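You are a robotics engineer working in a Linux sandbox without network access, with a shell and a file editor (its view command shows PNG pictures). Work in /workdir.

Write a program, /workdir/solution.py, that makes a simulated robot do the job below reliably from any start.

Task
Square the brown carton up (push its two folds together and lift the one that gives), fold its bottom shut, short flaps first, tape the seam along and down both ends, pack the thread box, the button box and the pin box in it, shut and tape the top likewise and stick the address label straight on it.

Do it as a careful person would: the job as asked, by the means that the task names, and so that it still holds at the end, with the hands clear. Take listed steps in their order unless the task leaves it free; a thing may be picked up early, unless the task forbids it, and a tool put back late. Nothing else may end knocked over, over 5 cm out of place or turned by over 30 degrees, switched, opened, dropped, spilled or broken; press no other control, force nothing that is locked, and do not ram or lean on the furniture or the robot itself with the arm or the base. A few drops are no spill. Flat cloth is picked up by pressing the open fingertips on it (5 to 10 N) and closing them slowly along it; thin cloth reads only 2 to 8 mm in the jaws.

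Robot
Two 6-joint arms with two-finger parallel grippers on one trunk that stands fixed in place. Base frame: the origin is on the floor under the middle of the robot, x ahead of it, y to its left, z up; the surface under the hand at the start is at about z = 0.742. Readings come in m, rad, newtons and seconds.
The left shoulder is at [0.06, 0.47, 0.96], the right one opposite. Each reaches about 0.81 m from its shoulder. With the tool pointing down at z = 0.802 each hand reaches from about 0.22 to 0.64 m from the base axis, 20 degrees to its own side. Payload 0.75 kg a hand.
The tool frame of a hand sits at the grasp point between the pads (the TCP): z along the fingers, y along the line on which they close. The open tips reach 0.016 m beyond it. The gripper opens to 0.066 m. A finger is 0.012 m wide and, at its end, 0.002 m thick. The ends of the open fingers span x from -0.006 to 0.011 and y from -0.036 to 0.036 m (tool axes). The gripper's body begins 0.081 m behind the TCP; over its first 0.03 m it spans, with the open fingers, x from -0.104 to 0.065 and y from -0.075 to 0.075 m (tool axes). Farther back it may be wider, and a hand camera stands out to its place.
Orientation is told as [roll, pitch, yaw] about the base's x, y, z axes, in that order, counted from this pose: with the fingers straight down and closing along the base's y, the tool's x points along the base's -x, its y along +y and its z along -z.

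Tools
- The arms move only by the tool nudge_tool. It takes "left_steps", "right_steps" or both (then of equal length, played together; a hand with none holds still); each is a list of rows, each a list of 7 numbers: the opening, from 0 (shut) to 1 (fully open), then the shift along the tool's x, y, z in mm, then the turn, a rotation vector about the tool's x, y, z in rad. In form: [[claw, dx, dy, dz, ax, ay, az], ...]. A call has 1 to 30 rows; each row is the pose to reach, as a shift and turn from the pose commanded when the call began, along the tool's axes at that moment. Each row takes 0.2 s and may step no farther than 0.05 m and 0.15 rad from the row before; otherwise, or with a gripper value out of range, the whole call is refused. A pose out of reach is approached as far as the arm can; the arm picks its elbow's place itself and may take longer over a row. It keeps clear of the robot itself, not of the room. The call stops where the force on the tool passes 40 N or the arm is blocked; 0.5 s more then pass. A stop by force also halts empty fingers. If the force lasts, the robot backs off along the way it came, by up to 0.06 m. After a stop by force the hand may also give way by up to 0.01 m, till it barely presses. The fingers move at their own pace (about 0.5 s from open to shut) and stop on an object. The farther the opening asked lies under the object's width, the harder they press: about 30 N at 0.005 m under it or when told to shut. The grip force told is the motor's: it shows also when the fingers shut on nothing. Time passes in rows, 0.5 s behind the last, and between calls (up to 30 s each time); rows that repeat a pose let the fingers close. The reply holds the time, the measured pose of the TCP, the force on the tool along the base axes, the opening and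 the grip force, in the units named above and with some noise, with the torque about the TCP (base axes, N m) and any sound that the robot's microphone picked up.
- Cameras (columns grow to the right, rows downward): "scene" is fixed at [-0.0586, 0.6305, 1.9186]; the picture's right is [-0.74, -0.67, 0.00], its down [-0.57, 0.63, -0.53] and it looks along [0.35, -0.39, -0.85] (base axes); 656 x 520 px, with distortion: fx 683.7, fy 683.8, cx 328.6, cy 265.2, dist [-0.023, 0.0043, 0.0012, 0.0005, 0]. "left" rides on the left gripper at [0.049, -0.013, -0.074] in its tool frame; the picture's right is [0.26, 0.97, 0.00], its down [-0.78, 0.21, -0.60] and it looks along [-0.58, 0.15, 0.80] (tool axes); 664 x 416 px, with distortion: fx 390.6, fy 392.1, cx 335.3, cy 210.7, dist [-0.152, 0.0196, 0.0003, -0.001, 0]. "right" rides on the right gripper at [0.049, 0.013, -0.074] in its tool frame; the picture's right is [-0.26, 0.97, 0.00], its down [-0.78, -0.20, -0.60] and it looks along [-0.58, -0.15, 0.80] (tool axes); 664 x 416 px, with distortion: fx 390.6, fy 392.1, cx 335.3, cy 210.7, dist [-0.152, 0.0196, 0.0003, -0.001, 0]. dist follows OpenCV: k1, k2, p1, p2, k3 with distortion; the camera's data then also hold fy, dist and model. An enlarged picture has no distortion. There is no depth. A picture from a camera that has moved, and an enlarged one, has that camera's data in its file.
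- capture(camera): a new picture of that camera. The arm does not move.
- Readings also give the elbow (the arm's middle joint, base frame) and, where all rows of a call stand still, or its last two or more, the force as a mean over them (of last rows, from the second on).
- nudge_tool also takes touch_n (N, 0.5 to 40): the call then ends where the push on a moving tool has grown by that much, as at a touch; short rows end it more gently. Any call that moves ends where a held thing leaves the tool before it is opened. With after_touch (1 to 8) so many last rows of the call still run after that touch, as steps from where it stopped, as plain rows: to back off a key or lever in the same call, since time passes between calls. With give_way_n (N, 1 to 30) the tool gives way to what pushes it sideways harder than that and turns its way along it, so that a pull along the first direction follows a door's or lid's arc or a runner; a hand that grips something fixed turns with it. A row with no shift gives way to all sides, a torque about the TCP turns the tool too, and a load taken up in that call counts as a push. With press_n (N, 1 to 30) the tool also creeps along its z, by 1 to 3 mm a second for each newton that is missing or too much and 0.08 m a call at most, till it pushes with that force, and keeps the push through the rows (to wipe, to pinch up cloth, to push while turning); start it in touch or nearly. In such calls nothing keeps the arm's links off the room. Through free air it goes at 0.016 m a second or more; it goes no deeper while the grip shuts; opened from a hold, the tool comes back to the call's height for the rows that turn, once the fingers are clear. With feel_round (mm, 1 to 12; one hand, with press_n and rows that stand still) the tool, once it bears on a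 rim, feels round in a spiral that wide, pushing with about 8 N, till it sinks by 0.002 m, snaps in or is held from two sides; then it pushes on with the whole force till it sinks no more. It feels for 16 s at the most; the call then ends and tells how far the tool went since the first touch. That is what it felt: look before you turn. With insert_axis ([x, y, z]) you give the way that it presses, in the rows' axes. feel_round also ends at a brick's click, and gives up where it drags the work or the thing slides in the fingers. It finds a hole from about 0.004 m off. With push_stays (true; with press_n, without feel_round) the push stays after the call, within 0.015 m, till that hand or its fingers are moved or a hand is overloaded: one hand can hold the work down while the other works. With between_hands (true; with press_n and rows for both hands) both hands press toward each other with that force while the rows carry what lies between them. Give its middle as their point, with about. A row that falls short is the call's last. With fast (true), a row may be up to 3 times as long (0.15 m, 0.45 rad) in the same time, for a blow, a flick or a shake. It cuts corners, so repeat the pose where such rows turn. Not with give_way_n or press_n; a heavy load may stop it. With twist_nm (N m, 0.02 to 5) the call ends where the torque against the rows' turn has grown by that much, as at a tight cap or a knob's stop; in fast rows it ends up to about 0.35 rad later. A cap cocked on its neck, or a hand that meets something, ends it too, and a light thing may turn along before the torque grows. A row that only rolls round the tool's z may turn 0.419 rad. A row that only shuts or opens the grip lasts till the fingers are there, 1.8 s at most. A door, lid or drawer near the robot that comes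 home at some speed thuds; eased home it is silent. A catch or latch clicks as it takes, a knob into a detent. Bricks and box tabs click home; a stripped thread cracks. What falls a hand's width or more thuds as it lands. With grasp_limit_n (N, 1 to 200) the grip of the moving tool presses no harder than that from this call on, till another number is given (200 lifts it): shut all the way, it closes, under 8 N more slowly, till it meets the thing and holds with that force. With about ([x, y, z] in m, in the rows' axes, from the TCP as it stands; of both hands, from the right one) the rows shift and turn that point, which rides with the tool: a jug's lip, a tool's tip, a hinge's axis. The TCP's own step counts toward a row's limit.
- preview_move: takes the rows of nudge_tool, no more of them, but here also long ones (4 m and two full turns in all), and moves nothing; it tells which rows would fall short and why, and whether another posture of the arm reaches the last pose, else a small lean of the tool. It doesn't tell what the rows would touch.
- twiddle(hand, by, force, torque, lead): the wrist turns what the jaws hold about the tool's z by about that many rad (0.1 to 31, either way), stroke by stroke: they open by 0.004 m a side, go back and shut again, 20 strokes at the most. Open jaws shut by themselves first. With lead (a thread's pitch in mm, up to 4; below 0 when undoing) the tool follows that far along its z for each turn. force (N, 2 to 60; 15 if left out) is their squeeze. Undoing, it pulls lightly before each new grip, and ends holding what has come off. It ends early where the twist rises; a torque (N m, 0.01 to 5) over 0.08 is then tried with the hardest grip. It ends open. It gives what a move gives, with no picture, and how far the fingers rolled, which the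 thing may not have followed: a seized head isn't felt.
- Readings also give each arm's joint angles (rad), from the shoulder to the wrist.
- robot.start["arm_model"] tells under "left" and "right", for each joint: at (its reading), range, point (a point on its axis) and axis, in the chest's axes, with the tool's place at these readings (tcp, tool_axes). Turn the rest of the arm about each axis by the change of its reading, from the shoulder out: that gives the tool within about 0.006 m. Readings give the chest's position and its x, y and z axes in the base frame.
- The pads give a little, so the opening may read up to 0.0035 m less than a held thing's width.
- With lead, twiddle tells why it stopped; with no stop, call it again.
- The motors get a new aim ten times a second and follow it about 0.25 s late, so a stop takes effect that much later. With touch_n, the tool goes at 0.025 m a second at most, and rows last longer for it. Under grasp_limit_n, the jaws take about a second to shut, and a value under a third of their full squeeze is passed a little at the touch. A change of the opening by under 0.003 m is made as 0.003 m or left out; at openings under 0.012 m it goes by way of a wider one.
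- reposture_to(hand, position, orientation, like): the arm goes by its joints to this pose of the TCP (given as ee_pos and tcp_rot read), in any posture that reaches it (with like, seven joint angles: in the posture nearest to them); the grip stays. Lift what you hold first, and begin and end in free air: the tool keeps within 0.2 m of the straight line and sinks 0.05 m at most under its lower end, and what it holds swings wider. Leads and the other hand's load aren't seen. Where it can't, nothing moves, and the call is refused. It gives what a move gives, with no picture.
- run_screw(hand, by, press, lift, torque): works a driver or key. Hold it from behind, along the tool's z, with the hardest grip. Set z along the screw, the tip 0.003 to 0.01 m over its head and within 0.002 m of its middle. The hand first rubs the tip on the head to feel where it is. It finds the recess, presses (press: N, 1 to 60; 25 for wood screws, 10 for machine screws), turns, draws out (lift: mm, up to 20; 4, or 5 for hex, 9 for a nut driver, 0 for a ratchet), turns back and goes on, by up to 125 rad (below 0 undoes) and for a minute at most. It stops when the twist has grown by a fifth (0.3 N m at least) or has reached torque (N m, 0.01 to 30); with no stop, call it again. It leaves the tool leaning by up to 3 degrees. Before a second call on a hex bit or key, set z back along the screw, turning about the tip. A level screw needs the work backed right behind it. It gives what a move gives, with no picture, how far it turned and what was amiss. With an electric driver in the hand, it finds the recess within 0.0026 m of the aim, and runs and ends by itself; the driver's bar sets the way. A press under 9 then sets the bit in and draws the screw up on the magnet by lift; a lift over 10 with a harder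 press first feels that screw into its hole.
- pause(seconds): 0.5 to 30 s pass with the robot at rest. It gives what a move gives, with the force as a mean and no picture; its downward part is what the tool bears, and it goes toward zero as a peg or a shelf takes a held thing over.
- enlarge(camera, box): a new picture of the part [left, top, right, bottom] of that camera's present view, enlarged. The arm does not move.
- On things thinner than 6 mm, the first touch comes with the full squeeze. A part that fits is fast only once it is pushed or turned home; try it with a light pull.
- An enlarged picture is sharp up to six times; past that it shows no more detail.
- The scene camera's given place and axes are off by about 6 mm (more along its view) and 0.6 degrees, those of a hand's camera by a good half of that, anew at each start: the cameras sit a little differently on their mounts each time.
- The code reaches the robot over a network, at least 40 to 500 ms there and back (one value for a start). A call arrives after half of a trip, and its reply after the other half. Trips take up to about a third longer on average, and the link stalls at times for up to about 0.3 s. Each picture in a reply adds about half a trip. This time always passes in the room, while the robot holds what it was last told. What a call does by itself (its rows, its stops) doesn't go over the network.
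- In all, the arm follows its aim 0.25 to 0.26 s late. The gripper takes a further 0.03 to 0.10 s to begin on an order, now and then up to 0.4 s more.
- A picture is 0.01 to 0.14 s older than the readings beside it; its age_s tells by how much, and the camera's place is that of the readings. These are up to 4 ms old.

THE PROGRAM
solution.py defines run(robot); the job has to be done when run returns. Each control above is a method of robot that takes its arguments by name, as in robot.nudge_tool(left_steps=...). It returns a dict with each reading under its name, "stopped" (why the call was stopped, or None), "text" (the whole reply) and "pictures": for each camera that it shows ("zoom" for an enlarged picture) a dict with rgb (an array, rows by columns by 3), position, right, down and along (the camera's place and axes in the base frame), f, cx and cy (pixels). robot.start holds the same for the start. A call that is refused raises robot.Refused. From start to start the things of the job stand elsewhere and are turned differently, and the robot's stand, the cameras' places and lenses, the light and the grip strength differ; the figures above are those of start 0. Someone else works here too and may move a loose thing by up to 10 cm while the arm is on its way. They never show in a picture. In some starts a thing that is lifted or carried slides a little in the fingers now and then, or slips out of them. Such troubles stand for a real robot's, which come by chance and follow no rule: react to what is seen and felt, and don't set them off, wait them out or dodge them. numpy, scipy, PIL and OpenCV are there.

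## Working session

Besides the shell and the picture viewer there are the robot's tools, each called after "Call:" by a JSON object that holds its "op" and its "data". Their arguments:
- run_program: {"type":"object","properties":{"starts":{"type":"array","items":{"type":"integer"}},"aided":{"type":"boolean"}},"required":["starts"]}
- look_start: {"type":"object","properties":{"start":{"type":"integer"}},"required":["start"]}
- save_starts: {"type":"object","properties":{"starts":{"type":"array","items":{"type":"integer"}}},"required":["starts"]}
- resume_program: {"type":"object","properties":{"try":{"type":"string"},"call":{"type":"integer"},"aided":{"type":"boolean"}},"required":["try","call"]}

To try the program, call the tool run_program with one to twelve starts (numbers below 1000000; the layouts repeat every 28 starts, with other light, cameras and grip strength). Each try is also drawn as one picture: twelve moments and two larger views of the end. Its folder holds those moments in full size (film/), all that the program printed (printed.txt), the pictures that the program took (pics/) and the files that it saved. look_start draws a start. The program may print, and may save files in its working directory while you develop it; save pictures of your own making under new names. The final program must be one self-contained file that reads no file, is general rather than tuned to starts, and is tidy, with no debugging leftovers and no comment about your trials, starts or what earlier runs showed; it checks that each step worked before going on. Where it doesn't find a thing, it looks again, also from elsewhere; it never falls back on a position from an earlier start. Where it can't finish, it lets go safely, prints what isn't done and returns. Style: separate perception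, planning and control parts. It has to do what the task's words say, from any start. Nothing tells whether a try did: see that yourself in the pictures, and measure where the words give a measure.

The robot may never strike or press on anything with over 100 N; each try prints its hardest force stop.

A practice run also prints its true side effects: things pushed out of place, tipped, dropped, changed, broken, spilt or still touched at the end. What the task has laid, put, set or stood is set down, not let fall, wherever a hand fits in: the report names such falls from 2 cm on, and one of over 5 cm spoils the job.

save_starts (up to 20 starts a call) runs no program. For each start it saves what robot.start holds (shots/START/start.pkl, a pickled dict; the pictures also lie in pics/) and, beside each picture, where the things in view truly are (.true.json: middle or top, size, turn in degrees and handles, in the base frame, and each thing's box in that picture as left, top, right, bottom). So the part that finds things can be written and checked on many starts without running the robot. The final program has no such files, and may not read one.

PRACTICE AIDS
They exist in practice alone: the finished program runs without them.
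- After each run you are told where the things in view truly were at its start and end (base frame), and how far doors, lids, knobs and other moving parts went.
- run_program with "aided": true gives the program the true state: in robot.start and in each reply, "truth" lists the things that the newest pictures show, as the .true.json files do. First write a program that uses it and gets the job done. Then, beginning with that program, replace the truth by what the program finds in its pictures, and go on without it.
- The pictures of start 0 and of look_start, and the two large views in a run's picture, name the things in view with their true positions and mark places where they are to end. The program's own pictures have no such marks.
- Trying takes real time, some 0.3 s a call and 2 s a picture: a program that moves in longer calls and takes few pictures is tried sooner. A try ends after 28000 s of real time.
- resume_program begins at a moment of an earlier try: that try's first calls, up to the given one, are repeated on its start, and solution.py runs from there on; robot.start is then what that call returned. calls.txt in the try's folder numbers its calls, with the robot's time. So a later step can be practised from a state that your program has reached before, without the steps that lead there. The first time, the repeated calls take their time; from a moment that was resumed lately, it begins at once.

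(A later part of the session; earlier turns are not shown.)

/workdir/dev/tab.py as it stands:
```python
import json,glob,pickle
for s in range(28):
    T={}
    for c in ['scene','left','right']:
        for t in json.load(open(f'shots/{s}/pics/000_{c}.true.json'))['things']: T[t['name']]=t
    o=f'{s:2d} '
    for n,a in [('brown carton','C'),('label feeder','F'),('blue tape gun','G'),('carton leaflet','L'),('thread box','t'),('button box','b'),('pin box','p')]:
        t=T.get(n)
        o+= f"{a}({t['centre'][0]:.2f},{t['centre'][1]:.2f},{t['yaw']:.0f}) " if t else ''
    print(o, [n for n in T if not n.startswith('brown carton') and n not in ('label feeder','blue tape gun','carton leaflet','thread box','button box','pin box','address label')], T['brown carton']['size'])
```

Call:
{"op": "run_program", "data": {"starts": [15], "aided": true}}

```text
start 15: the program ran to its end; ended at 74 s after 63 calls; force stops 0; side effects: none; picture: runs/013_start15/film.png
truly, at the start (base frame, m): brown carton middle [0.463, 0.07, 0.744], turned -90.0 degrees; thread box middle [0.415, 0.301, 0.757], turned -29.0 degrees; brown carton inside top [0.421, 0.07, 0.815], turned -90.0 degrees; button box middle [0.637, 0.262, 0.756], turned -46.0 degrees; pin box middle [0.379, 0.451, 0.753], turned -121.0 degrees; address label middle [0.354, -0.325, 0.815], turned -98.0 degrees; brown carton back bottom flap middle [0.378, -0.07, 0.753], turned to 0.0 degrees (shut 90.0, open 0.0); brown carton left bottom flap middle [0.383, 0.1, 0.75], turned to 0.0 degrees (shut 90.0, open 0.0); brown carton front bottom flap middle [0.379, 0.07, 0.744], turned to 0.0 degrees (shut 90.0, open 0.0); brown carton back wall middle [0.462, -0.07, 0.753], turned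 to 178.0 degrees (shut 90.0, open 0.0); brown carton left wall middle [0.463, 0.1, 0.75], turned to 2.0 degrees (shut 90.0, open 0.0); brown carton left top flap middle [0.543, 0.099, 0.75], turned to 0.0 degrees (shut 90.0, open 0.0); brown carton back top flap middle [0.546, -0.071, 0.753], turned to 0.0 degrees (shut 90.0, open 0.0); brown carton front top flap middle [0.547, 0.069, 0.744], turned to 0.0 degrees (shut 90.0, open 0.0); label feeder middle [0.386, -0.329, 0.777], turned -98.0 degrees
truly, at the end (base frame, m): brown carton middle [0.446, 0.027, 0.744], turned -79.0 degrees; thread box middle [0.415, 0.301, 0.757], turned -29.0 degrees; brown carton inside top [0.404, 0.019, 0.815], turned -79.0 degrees; button box middle [0.637, 0.262, 0.756], turned -46.0 degrees; pin box middle [0.379, 0.451, 0.753], turned -121.0 degrees; address label middle [0.354, -0.325, 0.815], turned -98.0 degrees; brown carton back wall middle [0.473, -0.111, 0.753], turned to 178.0 degrees (shut 90.0, open 0.0); brown carton left top flap middle [0.518, 0.072, 0.75], turned to 0.0 degrees (shut 90.0, open 0.0); brown carton back bottom flap middle [0.39, -0.127, 0.753], turned to 0.0 degrees (shut 90.0, open 0.0); brown carton left wall middle [0.44, 0.056, 0.75], turned to 2.0 degrees (shut 90.0, open 0.0); brown carton right top flap middle [0.557, -0.125, 0.746], turned to -0.0 degrees (shut 90.0, open 0.0); brown carton back top flap middle [0.555, -0.095, 0.753], turned to 0.0 degrees (shut 90.0, open 0.0); label feeder middle [0.386, -0.329, 0.777], turned -98.0 degrees; brown carton front top flap middle [0.528, 0.043, 0.744], turned to 0.0 degrees (shut 90.0, open 0.0); brown carton left bottom flap middle [0.361, 0.041, 0.75], turned to 0.0 degrees (shut 90.0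, open 0.0); brown carton front bottom flap middle [0.363, 0.011, 0.744], turned to 0.0 degrees (shut 90.0, open 0.0)
truly, parts that move: brown carton back bottom flap turns from 90 (shut) to 0 (open) degrees: 0 at the start, 0 to 0 on the way, 0 at the end; brown carton left bottom flap turns from 90 (shut) to 0 (open) degrees: 0 at the start, 0 to 0 on the way, 0 at the end; brown carton front bottom flap turns from 90 (shut) to 0 (open) degrees: 0 at the start, 0 to 0 on the way, 0 at the end; brown carton back wall turns from 90 (shut) to 0 (open) degrees: 178 at the start, 178 to 178 on the way, 178 at the end; brown carton left wall turns from 90 (shut) to 0 (open) degrees: 2 at the start, 2 to 2 on the way, 2 at the end; brown carton left top flap turns from 90 (shut) to 0 (open) degrees: 0 at the start, 0 to 0 on the way, 0 at the end; brown carton back top flap turns from 90 (shut) to 0 (open) degrees: 0 at the start, 0 to 0 on the way, 0 at the end; brown carton front top flap turns from 90 (shut) to 0 (open) degrees: 0 at the start, 0 to 0 on the way, 0 at the end
```

```bash
cd /workdir && dev/L | sed 's/ r\[[^]]*\]//g; s/ g0 |//g' ; dev/V 2 1 'left|right|zoom'
```

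```text
/workdir/runs/013_start15
[2] above l p[0.4634 0.0374 0.8108] e[ 0 -3  9] F[-13  12   1] g66 | r p[ 0.4036 -0.2498  1.0102] e[ 4  0 10] F[11  7  2] g66 | 
[3] lower l p[0.4655 0.0353 0.7918] e[ 3 -5 10] F[ 1 -1  4] g66 | r p[ 0.4034 -0.25    1.0102] e[ 3  0 10] F[11  7  2] g66 | 
[5] touch l p[0.4643 0.036  0.7739] e[0 0 0] F[-6  6  1] g66 | r p[ 0.4032 -0.2502  1.0103] e[ 3  0 10] F[1 0 1] g66 | 
[6] dragged l p[0.4672 0.0828 0.8352] e[ 3 -3 11] F[ 1 -1 -8] g66 | r p[ 0.4032 -0.2502  1.0103] e[ 3  0 10] F[1 1 0] g66 | 
CKPT dragged call 6
===== 22 8 0 right
       lw=2 ([0.463, 0.069, 0.744], -90.0, 0)
[9] above l p[0.4682 0.1853 0.7899] e[ 5 -4 11] F[ 2 -2  4] r p[ 0.4637 -0.1931  0.7851] e[1 0 5] F[2 0 4] 
[12] hover l p[0.4688 0.1863 0.7798] e[ 6 -3 12] F[ 6 -3 -7] 
[15] hover r p[ 0.4609 -0.1946  0.7658] e[-2 -1  4] F[ 4  2 -6] 
[16] met l p[0.4687 0.1867 0.7802] e[ 6 -2 12] F[0 1 0] r p[ 0.4649 -0.171   0.7754] e[ 2  0 13] F[-10  -6   2] 
       lw=2 ([0.463, 0.069, 0.744], -90.0, 0)
[17] F8 z0 l p[0.4554 0.1668 0.7812] e[ -8 -22  13] F[ 1  0 -1] r p[ 0.4526 -0.1483  0.7771] e[-10  23  15] F[-10  -7   3] 
       lw=2 ([0.463, 0.069, 0.744], -90.0, 0)
[18] F16 z0 l p[0.4425 0.1495 0.7819] e[-21 -39  14] F[ 1 -1 -4] r p[ 0.4384 -0.13    0.7774] e[-25  41  15] F[ 0 -1  0] 
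       lw=2 ([0.463, 0.069, 0.744], -90.0, 0)
[19] F16 z0.01 l p[0.4426 0.1494 0.782 ] e[-20 -40  14] F[ 1 -1 -3] r p[ 0.4385 -0.1286  0.7878] e[-25  43  15] F[ 2  1 -7] 
       lw=2 ([0.463, 0.069, 0.744], -90.0, 0)
[20] F24 z0.01 l p[0.4298 0.1307 0.7842] e[-33 -58  16] F[-2  2 -2] r p[ 0.4234 -0.1099  0.7901] e[-40  61  18] F[ 2  1 -6] 
       lw=2 ([0.463, 0.069, 0.744], -90.0, 0)
[21] F24 z0.025 l p[0.4297 0.1307 0.7842] e[-33 -58  16] F[ 0  1 -3] r p[ 0.4243 -0.1084  0.8045] e[-39  63  17] F[ 4  2 -7] 
       lw=2 ([0.463, 0.069, 0.744], -90.0, 0)
[22] F28 z0.04 l p[0.4237 0.123  0.7848] e[-39 -66  17] F[ 2 -2 -2] r p[ 0.4173 -0.1005  0.8209] e[-46  71  19] F[ 1  2 -7] 
       lw=2 ([0.463, 0.069, 0.744], -90.0, 0)
===== 22 42 0 right
       lw=2 ([0.463, 0.069, 0.744], -90.0, 0)
[28] above l p[0.4645 0.1868 0.7856] e[ 2 -2  7] F[ 3 -1  3] r p[ 0.4702 -0.203   0.8012] e[ 7 -1 25] F[-18 -11  28] 
[31] hover l p[0.4613 0.1889 0.7708] e[-2  0  0] F[ 7 -3 -6] 
[34] hover r p[ 0.4702 -0.2031  0.8321] e[ 7 -1 30] F[ 7  3 -7] 
[35] met l p[0.4615 0.1891 0.7711] e[-2  0  0] F[-3  2  0] r p[ 0.4714 -0.1799  0.836 ] e[ 8  0 34] F[-8 -4  3] 
       lw=2 ([0.463, 0.069, 0.744], -90.0, 0)
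[36] F8 z0 l p[0.4494 0.1706 0.7721] e[-14 -18   1] F[ 2 -1  0] r p[ 0.4597 -0.1603  0.8369] e[-3 19 35] F[-7 -3  3] 
       lw=2 ([0.463, 0.069, 0.744], -90.0, 0)
[37] F16 z0 l p[0.4364 0.1521 0.7732] e[-27 -37   2] F[-6  4  0] r p[ 0.4483 -0.1411  0.8398] e[-15  39  38] F[-6 -3  2] 
       lw=2 ([0.463, 0.069, 0.744], -90.0, 0)
[38] F16 z0.01 l p[0.4366 0.152  0.7734] e[-26 -37   2] F[-4  3  0] r p[ 0.4471 -0.1409  0.8519] e[-16  39  40] F[ 0  0 -7] 
       lw=2 ([0.463, 0.069, 0.744], -90.0, 0)
[39] F24 z0.01 l p[0.4249 0.1345 0.7758] e[-38 -54   5] F[-4  3 -1] r p[ 0.4343 -0.1241  0.8549] e[-29  56  43] F[ 2  1 -7] 
       lw=2 ([0.463, 0.069, 0.744], -90.0, 0)
[40] F24 z0.025 l p[0.425  0.134  0.7762] e[-38 -55   5] F[-4  3 -1] r p[ 0.4343 -0.1233  0.8689] e[-29  56  42] F[ 1  1 -7] 
       lw=2 ([0.463, 0.069, 0.744], -90.0, 0)
[41] F28 z0.04 l p[0.4185 0.1248 0.7772] e[-45 -64   6] F[-2  3 -2] r p[ 0.4285 -0.1164  0.8844] e[-35  63  42] F[ 0  1 -6] 
       lw=2 ([0.463, 0.069, 0.744], -90.0, 0)
===== 22 32 0 right
       lw=2 ([0.463, 0.069, 0.744], -90.0, 0)
[47] above l p[0.4637 0.1879 0.7861] e[ 1 -1  7] F[ 2 -1  5] r p[ 0.4693 -0.1996  0.8127] e[ 6  0 35] F[1 0 3] 
[50] hover l p[0.4619 0.1883 0.7617] e[-1 -1  0] F[ 9 -4 -6] 
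[53] hover r p[ 0.471  -0.1996  0.8031] e[ 8  0 16] F[10  4 -6] 
[54] met l p[0.4613 0.1891 0.7619] e[-2  0  0] F[-3  0  1] r p[ 0.4723 -0.1785  0.8049] e[ 9 -1 18] F[-8 -4  4] 
       lw=2 ([0.463, 0.069, 0.744], -90.0, 0)
[55] F8 z0 l p[0.448  0.1693 0.7627] e[-15 -20   1] F[-2  0 -1] r p[ 0.4606 -0.1593  0.8066] e[-2 18 19] F[-6 -3  0] 
       lw=2 ([0.457, 0.061, 0.744], -87.0, 0)
[56] F16 z0 l p[0.4361 0.1528 0.7641] e[-27 -36   2] F[-3  2  0] r p[ 0.4488 -0.1392  0.8096] e[-14  38  22] F[-6 -4  0] 
       lw=2 ([0.452, 0.045, 0.745], -83.0, 0)
[57] F16 z0.01 l p[0.4369 0.152  0.7644] e[-26 -37   3] F[ 2  0 -2] r p[ 0.4488 -0.1374  0.8221] e[-14  40  25] F[ 1  1 -7] 
       lw=2 ([0.452, 0.044, 0.744], -83.0, 0)
[58] F24 z0.01 l p[0.4258 0.1378 0.7653] e[-37 -51   3] F[-3  2 -2] r p[ 0.4373 -0.1197  0.8263] e[-26  58  29] F[ 0  1 -5] 
       lw=2 ([0.449, 0.033, 0.744], -81.0, 0)
[59] F24 z0.025 l p[0.4251 0.1367 0.7658] e[-38 -52   4] F[-2  2 -2] r p[ 0.437  -0.1194  0.8395] e[-26  58  27] F[ 0  0 -7] 
       lw=2 ([0.448, 0.033, 0.744], -81.0, 0)
[60] F28 z0.04 l p[0.4192 0.1289 0.7663] e[-44 -60   4] F[ 3  0 -2] r p[ 0.432  -0.1125  0.8552] e[-31  65  28] F[ 2  2 -6] 
       lw=2 ([0.446, 0.027, 0.744], -79.0, 0)
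```

```bash
cd /workdir; cat dev/lib.py; ls runs dev
```

```text
import numpy as np, pickle, os, sys
from scipy.spatial.transform import Rotation as Rot
np.set_printoptions(precision=4,suppress=True,linewidth=200)
A=np.array
R0=np.diag([-1.,1,-1]); X,Y,Z=np.eye(3)
def unit(v): v=A(v,float); return v/np.linalg.norm(v)
def rv(v): return Rot.from_rotvec(v).as_matrix()
def lg(R): return Rot.from_matrix(R).as_rotvec()
def Rz(a): return rv([0,0,np.radians(a)])
def Rx(a): return rv([np.radians(a),0,0])
def Ry(a): return rv([0,np.radians(a),0])
def from_rpy(r): return Rot.from_euler('xyz',r).as_matrix()@R0
def to_rpy(R): return Rot.from_matrix(R@R0).as_euler('xyz')
def ori(head,tilt,roll=0):
    """tool leaning by tilt from straight down, tip toward heading head; roll about own z"""
    return Rz(head)@Ry(-tilt)@R0@Rz(roll)
def zy(z,y):
    z=unit(z); y=unit(A(y,float)-z*np.dot(y,z)); return np.column_stack([np.cross(y,z),y,z])
SH={'left':A([.06,.47,.96]),'right':A([.06,-.47,.96])}
LO=A([-3.05,-1.815,.035,-3.05,-1.83,-3.05]); HI=A([3.05,1.2217,3.1,3.05,2.199,3.05])
def ik(side,p,R,near=None):
    w=A(p)-0.2*R[:,2]-SH[side]; az=np.arctan2(w[1],w[0]); r=np.hypot(w[0],w[1]); d=np.hypot(r,w[2])
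    if d>0.6055: return None
    a=np.arctan2(r,w[2])-np.arccos((0.3058**2+d*d-.09)/(2*.3058*d))
    f=np.arctan2(r-.3058*np.sin(a),w[2]-.3058*np.cos(a))
    q1=a-.196; q3=f-q1
    M=(rv([0,0,az])@rv([0,f,0])).T@R
    e=A([np.arctan2(M[1,2],M[0,2]),np.arccos(np.clip(M[2,2],-1,1)),np.arctan2(M[2,1],-M[2,0])])
    n=A([0,1,0.]) if near is None else near[3:]
    c=[n+(x-n+np.pi)%(2*np.pi)-np.pi for x in (e,A([e[0]+np.pi,-e[1],e[2]+np.pi]))]
    return np.r_[az,q1,q3,min(c,key=lambda x:np.abs(x-n).sum())]
def chain(side,q):
    S=SH[side]; Ra=rv([0,0,q[0]]); ay=Ra[:,1]
    E=S+Ra@rv([0,q[1]+.196,0])[:,2]*.3058; F=Ra@rv([0,q[1]+q[2],0]); W=E+.3*F[:,2]
    G=F@rv([0,0,q[3]]); Rt=G@rv([0,q[4],0]); P=W+.2*Rt[:,2]
    return A([Z,ay,ay,F[:,2],G[:,1],Rt[:,2]]),A([S,S,E,W,W,W]),P,Rt@rv([0,0,q[5]])
def fk(side,q): return chain(side,q)[2:]
def jac(side,q):
    ax,pt,P,R=chain(side,q); return np.c_[np.cross(ax,P-pt),ax].T
KP=A([75,380,400,65,170,30.]); FR=A([.003,.013,.007,.004,.005,.007])
def grav(side,q):
    ax,pt,P,R=chain(side,q); S,E,W=pt[0],pt[2],pt[3]; t=np.zeros(6)
    for m,c,n in ((.79,S+(E-S)*.69,2),(.73,E+(W-E)*.62,4),(.705,W+.1*R[:,2]-.008*R[:,0],6)):
        t[:n]+=(ax[:n]*np.cross(c-pt[:n],[0,0,-9.81*m])).sum(1)
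    return t
LOG=open('log.txt','a',buffering=1); TR=open('trace.pkl','ab')
def log(*a): print(*a,file=LOG)
SKIP=('left_','right_','time_s','chest','left joints','right joints','stops so far')
class Bot:
    """aim: where the hand is meant to be (as read); cmd: pose commanded; push: force it is meant to exert"""
    KEYS=('cmd','aim','grip','n','dir','push','mem')
    def __init__(s,robot,state=None):
        s.r=robot; s.last=robot.start; s.n=0; s.mem={}
        if state: s.__dict__.update(pickle.load(open(state,'rb')))
        else:
            s.cmd={h:(A(s.last[h+'_ee_pos']),R0.copy()) for h in SH}; s.grip={h:1. for h in SH}
            s.aim={h:s.pose(h) for h in SH}; s.dir={h:np.zeros(6) for h in SH}; s.push={h:np.zeros(3) for h in SH}
            s.mem['scene']=robot.start['pictures']['scene']
            for h in SH:
                q=s.q(h); p,R=fk(h,q-grav(h,q)/KP*.0); s.cmd[h]=(p,R0.copy())
    def save(s,name):
        pickle.dump({k:getattr(s,k) for k in s.KEYS},open(name+'.pkl','wb')); log('CKPT',name,'call',s.n)
    def call(s,name,**k):
        r=getattr(s.r,name)(**k); s.n+=1
        if 'left_ee_pos' in r: s.last=r
        if name=='nudge_tool': pickle.dump((s.n,k,s.cmd,{a:b for a,b in r.items() if a!='pictures'}),TR); TR.flush()
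        return r
    def pose(s,h): return A(s.last[h+'_ee_pos']),from_rpy(s.last[h+'_tcp_rot'])
    def q(s,h): return A(s.last[h+'_joint angles'])[[0,1,3,4,5,6]]*(A([-1,1,1,-1,1,-1]) if h=='left' else 1)
    def force(s,h): return A(s.last[h+'_contact_force'])
    def go(s,left=None,right=None,v=0.03,w=0.12,hold=0,**opt):
        """left/right: (p,R[,grip[,push]]) or list of these, of equal length"""
        W={h:(x if isinstance(x,list) else [x]) for h,x in (('left',left),('right',right)) if x is not None}
        cur={h:(*s.aim[h],s.grip[h],s.push[h]) for h in W}; path={h:[] for h in W}
        for i in range(len(next(iter(W.values())))):
            n=1; nx={}
            for h in W:
                t=tuple(W[h][i])+(None,)*3; nx[h]=tuple(c if a is None else A(a,float) for a,c in zip(t,cur[h]))
                n=max(n,*(int(np.ceil(x-1e-6)) for x in (np.linalg.norm(nx[h][0]-cur[h][0])/v,np.linalg.norm(lg(cur[h][1].T@nx[h][1]))/w,np.linalg.norm(nx[h][3]-cur[h][3])/4)))
            for h in W:
                (p0,Ra,g0,f0),(p1,Rb,g1,f1)=cur[h],nx[h]; d=lg(Ra.T@Rb)
                path[h]+=[(p0+(p1-p0)*k/n,Ra@rv(d*k/n),g1,f0+(f1-f0)*k/n) for k in range(1,n+1)]
            cur=nx
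        C={}
        for h in W:
            path[h]+=[path[h][-1]]*hold; q=ik(h,*s.aim[h],s.q(h)); d=s.dir[h]; C[h]=[]; prev=s.cmd[h]
            for i,(p,R,g,f) in enumerate(path[h]):
                q2=ik(h,p,R,q)
                if q2 is None or (q2<LO).any() or (q2>HI).any(): raise RuntimeError(f'{h} unreachable row {i}/{len(path[h])} {p} {q2}')
                if np.abs(q2-q).max()>.6: log('   fast joint',h,i,q,q2)
                d=np.clip(d+(q2-q)/.003,-1,1); q=q2
                pc,Rc=fk(h,q+(jac(h,q)[:3].T@f-grav(h,q))/KP+FR*d)
                e=pc-prev[0]; t=lg(prev[1].T@Rc); prev=(prev[0]+e*min(1,.049/max(1e-9,np.linalg.norm(e))),prev[1]@rv(t*min(1,.148/max(1e-9,np.linalg.norm(t)))))
                C[h].append((*prev,g,d))
        N=len(path[h]); k=int(np.ceil(N/30)); m=int(np.ceil(N/k))
        for a in range(0,N,m):
            kw=dict(opt)
            for h in W:
                p0,Ra=s.cmd[h]
                kw[h+'_steps']=[[float(g),*map(float,1000*Ra.T@(p-p0)),*map(float,lg(Ra.T@R))] for p,R,g,d in C[h][a:a+m]]
            r=s.call('nudge_tool',**kw)
            extra=[l[:130] for l in r['text'].split('\n') if not l.startswith(SKIP) and 'as much as was asked' not in l]
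            if extra: log('   !',s.n,extra)
            for h in W:
                rows=C[h][a:a+m]; i=len(rows)-1
                if r['stopped'] or 'out of reach' in r['text']:
                    pm=s.pose(h)[0]; P=A([s.cmd[h][0]]+[x[0] for x in rows]); best=None
                    for j in range(len(rows)):
                        e=P[j+1]-P[j]; t=np.clip((pm-P[j])@e/max(e@e,1e-12),0,1); x=P[j]+t*e
                        if best is None or np.linalg.norm(x-pm)<best[0]: best=(np.linalg.norm(x-pm),j,x)
                    i=best[1]; s.cmd[h]=(best[2],rows[i][1]); s.aim[h]=(pm,path[h][a+i][1]); s.push[h]=np.zeros(3)
                else: s.cmd[h]=rows[i][:2]; s.aim[h]=path[h][a+i][:2]; s.push[h]=path[h][a+i][3]
                s.grip[h]=rows[i][2]; s.dir[h]=rows[i][3]
            if 'commanded pose is now the measured' in r['text']:
                s.cmd={h:s.pose(h) for h in SH}; s.aim=dict(s.cmd); s.push={h:np.zeros(3) for h in SH}
            if r['stopped'] or 'out of reach' in r['text']: return r
        return r
    def by(s,h,d,**k): return s.go(**{h:(s.aim[h][0]+d,None)},**k)
    def touch(s,h,d,dist=.05,n=5):
        s.by(h,.004*unit(d)); r=s.by(h,dist*unit(d),touch_n=n,v=.004); return s.pose(h)[0] if r['stopped'] else None
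    def show(s,tag='',*hs):
        o=f'[{s.n}] {tag} '
        for h in hs or SH:
            p,R=s.pose(h); o+=f"{h[0]} p{p} e{np.round((p-s.aim[h][0])*1000).astype(int)} r{np.round(np.degrees(lg(R@s.aim[h][1].T))).astype(int)} F{s.force(h).round().astype(int)} g{s.last[h+'_grip_width']*1000:.0f} | "
        log(o)
    def truth(s): return {t['name']:t for t in s.last.get('truth',[])}
    def cap(s,c='scene'):
        r=s.call('capture',camera=c); s.last=dict(s.last,truth=r.get('truth',[])); return r['pictures'][c]
    def zoom(s,p,rad,c='scene',cam=None):
        cam=cam or s.mem['scene']; d=A(p)-cam['position']; z=d@cam['along']; u=cam['f']*(d@cam['right'])/z+cam['cx']; v=cam['f']*(d@cam['down'])/z+cam['cy']; k=cam['f']*rad/z
        H,Wd=cam['rgb'].shape[:2]
        r=s.call('enlarge',camera=c,box=[int(max(0,u-k*1.25)),int(max(0,v-k)),int(min(Wd,u+k*1.25)),int(min(H,v+k))]); s.last=dict(s.last,truth=r.get('truth',[])); return r['pictures']['zoom']
    def angles(s,tag=''):
        T=s.truth(); o=' '.join(f"{''.join(w[0] if w!='back' else 'K' for w in n.split()[2:])}={t['now']:.0f}" for n,t in sorted(T.items()) if 'now' in t and (abs(t['now'])>.9 and 'back wall' not in n))
        c=T.get('brown carton'); log('     ',tag,o, (c['centre'],c['yaw'],c['tilt']) if c else '')
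def tip(p,R,d=0.016): return A(p,float)-d*R[:,2]
dev:
L
V
__pycache__
fitk.py
last.sh
lib.py
model.py
mont.py
tab.py

runs:
003_start4
004_start4
005_start4
006_start4
007_start4
008_start4
009_start15
010_start15
011_start15
012_start15
013_start15
```

```bash
cd /workdir; cat solution.py; cat dev/model.py; cat dev/L dev/V dev/last.sh
```

```text
import sys; sys.path.insert(0,'/workdir/dev')
from lib import *
def carton(b):
    b.cap(); c=b.truth()['brown carton']; C=A(c['centre']); C[2]=.742; return C,Rz(c['yaw'])[:,0],c['yaw']
def run(robot):
    b=Bot(robot); C,u,yaw=carton(b)
    R=ori(-90,15); P=C+.03*u
    b.go(left=(P+.06*Z,R,1),right=([.4,-.25,1.],R0)); b.show('above'); b.by('left',-.02*Z); b.show('lower'); p=b.touch('left',-Z); b.show('touch')
    b.go(left=[(p,R,1,-4*Z),(p+[0,.05,0],R),(None,None,1,0*Z),(p+[0,.05,.05],R)],v=.01); b.show('dragged')
    b.save('dragged')
    for tl,tr,roll,hl,hr,who in ((22,8,0,0,.002,'right'),(22,42,0,0,.0005,'right'),(22,32,0,0,.0005,'right')):
        log('=====',tl,tr,roll,who)
        C,u,yaw=carton(b); b.angles()
        R={'left':ori(yaw,tl,-roll),'right':ori(yaw+180,tr,roll)}; sg={'left':1,'right':-1}
        P={'left':tip(C-.114*u,R['left']),'right':tip(C+.26*u,R['right'])}
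        b.go(**{h:(P[h]+.06*Z,R[h],0) for h in SH}); b.go(**{h:(P[h]+.022*Z,R[h],0) for h in SH}); b.show('above')
        for h,dz in (('left',hl),('right',hr)):
            P[h][2]=b.touch(h,-Z)[2]+dz; b.go(**{h:(P[h],R[h])}); b.show('hover',h)
        P['right']-=.022*u; b.go(right=(P['right'],None),v=.004); b.show('met'); b.angles()
        for F,z in ((8,0),(16,0),(16,.01),(24,.01),(24,.025),(28,.04)):
            b.go(**{h:(P[h]+(z*Z if h==who else 0),R[h],0,sg[h]*F*u) for h in SH},v=.006)
            b.show(f'F{F} z{z}'); b.angles()
            if b.truth()['brown carton left wall']['now']>6: b.zoom(C+.07*u,.25); return
        b.cap('left'); b.cap('right')
        b.go(**{h:[(P[h],R[h],0,0*Z),(P[h]-sg[h]*.01*u+.003*Z,R[h]),(P[h]-sg[h]*.01*u+.08*Z,R[h])] for h in SH},v=.02)
from lib import *
from scipy.spatial import ConvexHull
import cv2, itertools
def box(x,y,z): return A(list(itertools.product(x,y,z)),float)
def hand_parts(side,g):
    h=g*.033; P={}
    for s in (-1,1):
        P[f'finger{s}']=np.vstack([box((-.003,.009),(s*h,s*(h+.002)),(.016,)),box((-.027,.028),(s*h,s*(h+.02)),(-.054,)),box((-.02,.02),(s*h,s*(h+.022)),(-.078,))])
    c=-.013 if side=='left' else .013
    P['rail']=box((-.03,.032),(-.075,.075),(-.106,-.078)); P['cam']=box((.03,.066),(c-.012,c+.012),(-.094,-.070))
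    P['d405']=box((-.118,-.06),(-.022,.022),(-.14,-.092)); P['mount']=box((-.06,-.03),(-.02,.02),(-.135,-.085)); P['wrist']=box((-.032,.04),(-.035,.035),(-.22,-.106))
    return P
def arm_parts(side,p,R,g):
    P={side[0]+':'+k:v@R.T+p for k,v in hand_parts(side,g).items()}
    q=ik(side,p,R)
    if q is not None:
        Ra=rv([0,0,q[0]]); U=Ra@rv([0,q[1]+.196,0]); F=Ra@rv([0,q[1]+q[2],0]); E=SH[side]+.3058*U[:,2]
        P[side[0]+':upper']=box((-.025,.025),(-.03,.03),(0,.3))@U.T+SH[side]
        P[side[0]+':fore']=box((-.025,.025),(-.025,.025),(-.02,.2))@F.T+E; P[side[0]+':fore2']=box((-.035,.035),(-.035,.035),(.2,.32))@F.T+E
    return P
def obox(c,size,R): s=A(size)/2; return box((-s[0],s[0]),(-s[1],s[1]),(-s[2],s[2]))@R.T+c
_F={}
def sep(a,b):
    """lower bound of distance (negative: overlap) between convex point sets, by separating axes"""
    def axes(v):
        H=ConvexHull(v); n=np.unique(np.round(H.equations[:,:3],3),axis=0); return n
    na,nb=axes(a),axes(b); N=np.vstack([na,nb,np.cross(na[:,None],nb[None]).reshape(-1,3),a.mean(0)-b.mean(0)])
    L=np.linalg.norm(N,axis=1); N=N[L>1e-3]/L[L>1e-3,None]; pa,pb=a@N.T,b@N.T
    return max((pa.min(0)-pb.max(0)).max(),(pb.min(0)-pa.max(0)).max())
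def clash(P,Q,lim=.01):
    o=[]
    for k,a in P.items():
        for m,b in Q.items():
            if ((a.min(0)-b.max(0)>lim)|(b.min(0)-a.max(0)>lim)).any(): continue
            d=sep(a,b)
            if d<lim: o.append((k,m,int(round(d*1000))))
    return o
def draw(P,views=((-90,0),(0,0),(0,90)),c=(.42,0,.88),half=.33,px=460):
    """views: (heading of sight, pitch down)"""
    out=[]
    for hd,pt in views:
        V=Rz(hd)@Ry(pt); al,ri,up=V[:,0],-V[:,1],V[:,2]; im=np.full((px,px,3),235,np.uint8); zb=np.full((px,px),9.); yy,xx=np.mgrid[:px,:px]
        for k,v in P.items():
            col=A({'l':(200,110,90),'r':(90,110,200),'c':(90,150,200),'g':(40,140,240)}.get(k[0],(140,150,140)) if k[1]==':' else (140,150,140))
            H=ConvexHull(v); w=np.c_[(v-c)@ri/half*px/2+px/2,-(v-c)@up/half*px/2+px/2,(v-c)@al]
            for s,e in zip(H.simplices,H.equations):
                if e[:3]@al>-1e-3: continue
                m=np.zeros((px,px),np.uint8); cv2.fillConvexPoly(m,np.int32(w[s,:2].round()),1); m=m>0
                try: co=np.linalg.solve(np.c_[w[s,:2],np.ones(3)],w[s,2])
                except Exception: continue
                z=np.clip(co[0]*xx+co[1]*yy+co[2],w[s,2].min(),w[s,2].max()); m&=z<zb; zb[m]=z[m]; im[m]=np.clip(col*(.75+.35*e[:3]@unit([-.5,.3,.8])),0,255)
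        out.append(im)
    return np.hstack(out)
#!/bin/bash
R=$(ls -d /workdir/runs/* | tail -1); echo $R; cut -c1-${1:-260} $R/log.txt
#!/bin/bash
# V cols scale [glob-suffix] : montage of last run's pictures
R=$(ls -d /workdir/runs/* | tail -1); python3 /workdir/dev/mont.py /workdir/view/a.png $1 $2 $(ls $R/pics/*.png | grep -v '/000_' | grep -E "${3:-.}" | tail -${4:-12})
ls -d /workdir/runs/* | tail -1
```

View /workdir/start0/pics/000_scene.png

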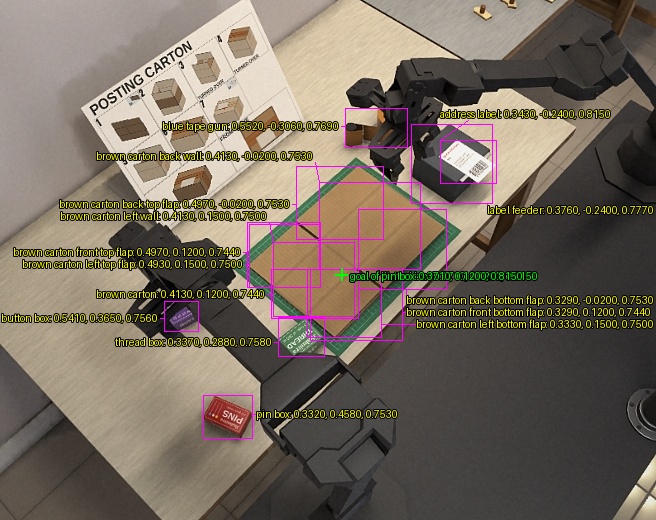

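```bash
cd /workdir; python3 dev/tab.py; python3 -c "
import json
d=json.load(open('shots/15/pics/000_scene.true.json')) if __import__('os').path.exists('shots/15/pics/000_scene.true.json') else None
print(d)"; ls shots/15 shots/15/* runs/013_start15
```

```text
 0 C(0.41,0.12,-90) F(0.38,-0.24,-90) G(0.55,-0.31,93) t(0.34,0.29,83) b(0.54,0.36,-105) p(0.33,0.46,19)  [] [0.2, 0.096, 0.004]
 1 C(0.38,0.12,-104) F(0.38,-0.21,-103) G(0.56,-0.27,83) t(0.33,0.54,128) b(0.42,0.38,-155) p(0.55,0.36,-104)  [] [0.2, 0.096, 0.004]
 2 C(0.42,0.04,-80) F(0.35,-0.29,-110) G(0.59,-0.37,73) t(0.34,0.32,-84) b(0.55,0.29,119) p(0.45,0.33,-145)  [] [0.2, 0.096, 0.004]
 3 C(0.39,0.11,-76) F(0.35,-0.25,-89) G(0.55,-0.36,97) t(0.34,0.30,171) b(0.58,0.30,-103) p(0.36,0.40,62)  [] [0.2, 0.096, 0.004]
 4 C(0.47,0.04,-82) t(0.49,0.40,72) b(0.47,0.24,97) p(0.61,0.31,127)  [] [0.2, 0.096, 0.004]
 5 C(0.47,0.10,-90) F(0.38,-0.27,-70) t(0.36,0.42,-123) b(0.52,0.37,-177) p(0.36,0.30,126)  [] [0.2, 0.096, 0.004]
 6 C(0.41,0.17,-90) F(0.38,-0.19,-90) t(0.37,0.40,104) b(0.54,0.32,-49) p(0.31,0.53,-128)  [] [0.2, 0.096, 0.004]
 7 C(0.47,0.11,-94) F(0.49,-0.24,-69) t(0.41,0.34,65) b(0.62,0.41,104) p(0.52,0.32,-51)  [] [0.2, 0.096, 0.004]
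 8 C(0.50,0.09,-96) F(0.44,-0.27,-83) t(0.40,0.34,79) b(0.62,0.38,168) p(0.56,0.30,-179)  [] [0.2, 0.096, 0.004]
 9 C(0.41,0.12,-90) t(0.35,0.34,-160) b(0.54,0.32,105) p(0.45,0.44,-121)  [] [0.2, 0.096, 0.004]
10 C(0.37,0.14,-18) F(0.34,-0.23,-88) t(0.39,0.38,1) b(0.54,0.38,-103) p(0.30,0.49,-93)  [] [0.2, 0.096, 0.004]
11 C(0.42,0.10,-102) F(0.35,-0.26,-114) t(0.33,0.37,-145) b(0.55,0.34,-131) p(0.44,0.34,-115)  [] [0.2, 0.096, 0.004]
12 C(0.30,0.06,-84) F(0.34,-0.33,-87) L(0.73,0.05,-78) t(0.39,0.27,-172) b(0.34,0.38,145) p(0.51,0.28,97)  [] [0.2, 0.096, 0.004]
13 C(0.40,0.15,2) F(0.37,-0.21,-117) t(0.38,0.37,-45) b(0.61,0.35,-111) p(0.41,0.52,100)  [] [0.2, 0.096, 0.004]
14 C(0.43,0.20,-111) F(0.34,-0.17,-89) t(0.33,0.44,5) b(0.52,0.50,72) p(0.42,0.56,-161)  [] [0.2, 0.096, 0.004]
15 C(0.46,0.07,-90) F(0.39,-0.33,-98) t(0.41,0.30,-29) b(0.64,0.26,-46) p(0.38,0.45,-121)  [] [0.2, 0.096, 0.004]
16 C(0.43,0.17,-93) F(0.38,-0.20,-96) t(0.30,0.38,69) b(0.30,0.49,-89) p(0.43,0.39,-114)  [] [0.2, 0.096, 0.004]
17 C(0.42,0.21,-97) F(0.35,-0.19,-106) G(0.61,-0.23,107) t(0.35,0.42,0) b(0.46,0.40,-73) p(0.42,0.55,112)  [] [0.2, 0.096, 0.004]
18 C(0.42,0.08,-54) F(0.34,-0.28,-78) t(0.51,0.44,28) b(0.38,0.29,-117) p(0.38,0.43,41)  [] [0.2, 0.096, 0.004]
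19 C(0.39,0.09,-95) t(0.51,0.37,-41) b(0.34,0.32,-120) p(0.31,0.44,114)  [] [0.2, 0.096, 0.004]
20 C(0.43,0.07,-111) F(0.36,-0.25,-119) L(0.77,0.18,-94) t(0.41,0.32,95) b(0.53,0.34,-68) p(0.46,0.45,63)  [] [0.2, 0.096, 0.004]
21 C(0.46,0.11,-89) t(0.60,0.34,9) b(0.49,0.41,-100) p(0.42,0.32,-156)  [] [0.2, 0.096, 0.004]
22 C(0.39,0.09,-84) F(0.36,-0.29,-104) G(0.56,-0.31,95) t(0.33,0.35,-16) b(0.61,0.26,-163) p(0.46,0.35,-94)  [] [0.2, 0.096, 0.004]
23 C(0.41,0.07,-90) F(0.38,-0.29,-90) G(0.55,-0.36,93) t(0.34,0.25,-3) b(0.47,0.34,122) p(0.37,0.34,-129)  [] [0.2, 0.096, 0.004]
24 C(0.47,0.08,-95) F(0.45,-0.24,-86) t(0.46,0.34,-37) b(0.51,0.44,-15) p(0.68,0.29,172)  [] [0.2, 0.096, 0.004]
25 C(0.46,0.03,-95) F(0.40,-0.31,-74) t(0.39,0.35,-7) b(0.60,0.26,-153) p(0.47,0.25,-164)  [] [0.2, 0.096, 0.004]
26 C(0.44,0.05,-75) F(0.35,-0.31,-102) t(0.35,0.29,9) b(0.55,0.34,33) p(0.47,0.24,-168)  [] [0.2, 0.096, 0.004]
27 C(0.38,0.12,8) F(0.39,-0.25,-81) G(0.58,-0.29,103) t(0.44,0.40,-102) b(0.54,0.40,-161) p(0.29,0.45,-80)  [] [0.2, 0.096, 0.004]
{'time_s': 0.0, 'things': [{'name': 'brown carton', 'centre': [0.463, 0.07, 0.744], 'size': [0.2, 0.096, 0.004], 'yaw': -90.0, 'tilt': 0, 'foot_top_z': [0.742, 0.745], 'box': [311, 275, 368, 282]}, {'name': 'thread box', 'centre': [0.415, 0.301, 0.757], 'size': [0.105, 0.052, 0.034], 'yaw': -29.0, 'tilt': 0, 'foot_top_z': [0.74, 0.774], 'box': [328, 309, 403, 374]}, {'name': 'brown carton inside', 'top': [0.421, 0.07, 0.815], 'size': [0.188, 0.128], 'yaw': -90.0}, {'name': 'button box', 'centre': [0.637, 0.262, 0.756], 'size': [0.082, 0.048, 0.032], 'yaw': -46.0, 'tilt': 0, 'foot_top_z': [0.74, 0.772], 'box': [203, 284, 257, 341]}, {'name': 'pin box', 'centre': [0.379, 0.451, 0.753], 'size': [0.072, 0.044, 0.026], 'yaw': -121.0, 'tilt': 0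, 'foot_top_z': [0.74, 0.766], 'box': [360, 403, 414, 468]}, {'name': 'address label', 'centre': [0.354, -0.325, 0.815], 'size': [0.062, 0.1, 0.0], 'yaw': -98.0, 'tilt': 0, 'foot_top_z': [0.814, 0.816], 'box': [378, 77, 420, 96]}, {'name': 'brown carton back bottom flap', 'centre': [0.378, -0.07, 0.753], 'handles': [[0.351, -0.102, 0.753]], 'moves': 'turns', 'axis': [-0.01, -1.0, 0.0], 'pivot': [0.414, -0.07, 0.753], 'now': 0.0, 'shut_open': [90.0, 0.0], 'box': [370, 153, 407, 222]}, {'name': 'brown carton left bottom flap', 'centre': [0.383, 0.1, 0.75], 'handles': [[0.356, 0.078, 0.751]], 'moves': 'turns', 'axis': [-0.01, -1.0, 0.03], 'pivot': [0.419, 0.1, 0.75], 'now': 0.0, 'shut_open': [90.0, 0.0], 'box': [365, 221, 406, 281]}, {'name': 'brown carton front bottom flap', 'centre': [0.379, 0.07, 0.744], 'handles': [[0.352, 0.103, 0.744]], 'moves': 'turns', 'axis': [0.01, 1.0, 0.0], 'pivot': [0.415, 0.07, 0.744], 'now': 0.0, 'shut_open': [90.0, 0.0], 'box': [367, 219, 407, 283]}, {'name': 'brown carton back wall', 'centre': [0.462, -0.07, 0.753], 'moves': 'turns', 'axis': [-1.0, 0.01, 0.0], 'pivot': [0.461, -0.17, 0.751], 'now': 178.0, 'shut_open': [90.0, 0.0], 'box': [318, 150, 373, 221]}, {'name': 'brown carton left wall', 'centre': [0.463, 0.1, 0.75], 'moves': 'turns', 'axis': [-1.0, 0.01, 0.0], 'pivot': [0.462, 0.03, 0.751], 'now': 2.0, 'shut_open': [90.0, 0.0], 'box': [314, 217, 368, 280]}, {'name': 'brown carton left top flap', 'centre': [0.543, 0.099, 0.75], 'handles': [[0.57, 0.099, 0.75]], 'moves': 'turns', 'axis': [0.01, 1.0, -0.03], 'pivot': [0.507, 0.1, 0.75], 'now': 0.0, 'shut_open': [90.0, 0.0], 'box': [274, 216, 321, 275]}, {'name': 'brown carton back top flap', 'centre': [0.546, -0.071, 0.753], 'handles': [[0.573, -0.071, 0.753]], 'moves': 'turns', 'axis':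 [0.01, 1.0, 0.0], 'pivot': [0.51, -0.07, 0.753], 'now': 0.0, 'shut_open': [90.0, 0.0], 'box': [282, 149, 327, 217]}, {'name': 'brown carton front top flap', 'centre': [0.547, 0.069, 0.744], 'handles': [[0.574, 0.069, 0.744]], 'moves': 'turns', 'axis': [-0.01, -1.0, 0.0], 'pivot': [0.511, 0.069, 0.744], 'now': 0.0, 'shut_open': [90.0, 0.0], 'box': [272, 215, 319, 277]}, {'name': 'label feeder', 'centre': [0.386, -0.329, 0.777], 'size': [0.12, 0.118, 0.075], 'yaw': -98.0, 'tilt': 0, 'foot_top_z': [0.74, 0.815], 'box': [357, 69, 417, 113]}]}
shots/15/start.pkl

runs/013_start15:
calls.txt
dragged.pkl
film
film.png
log.txt
pics
printed.txt
solution.py
trace.pkl

shots/15:
pics
start.pkl

shots/15/pics:
000_left.json
000_left.png
000_left.true.json
000_right.json
000_right.png
000_right.true.json
000_scene.json
000_scene.png
000_scene.true.json
```

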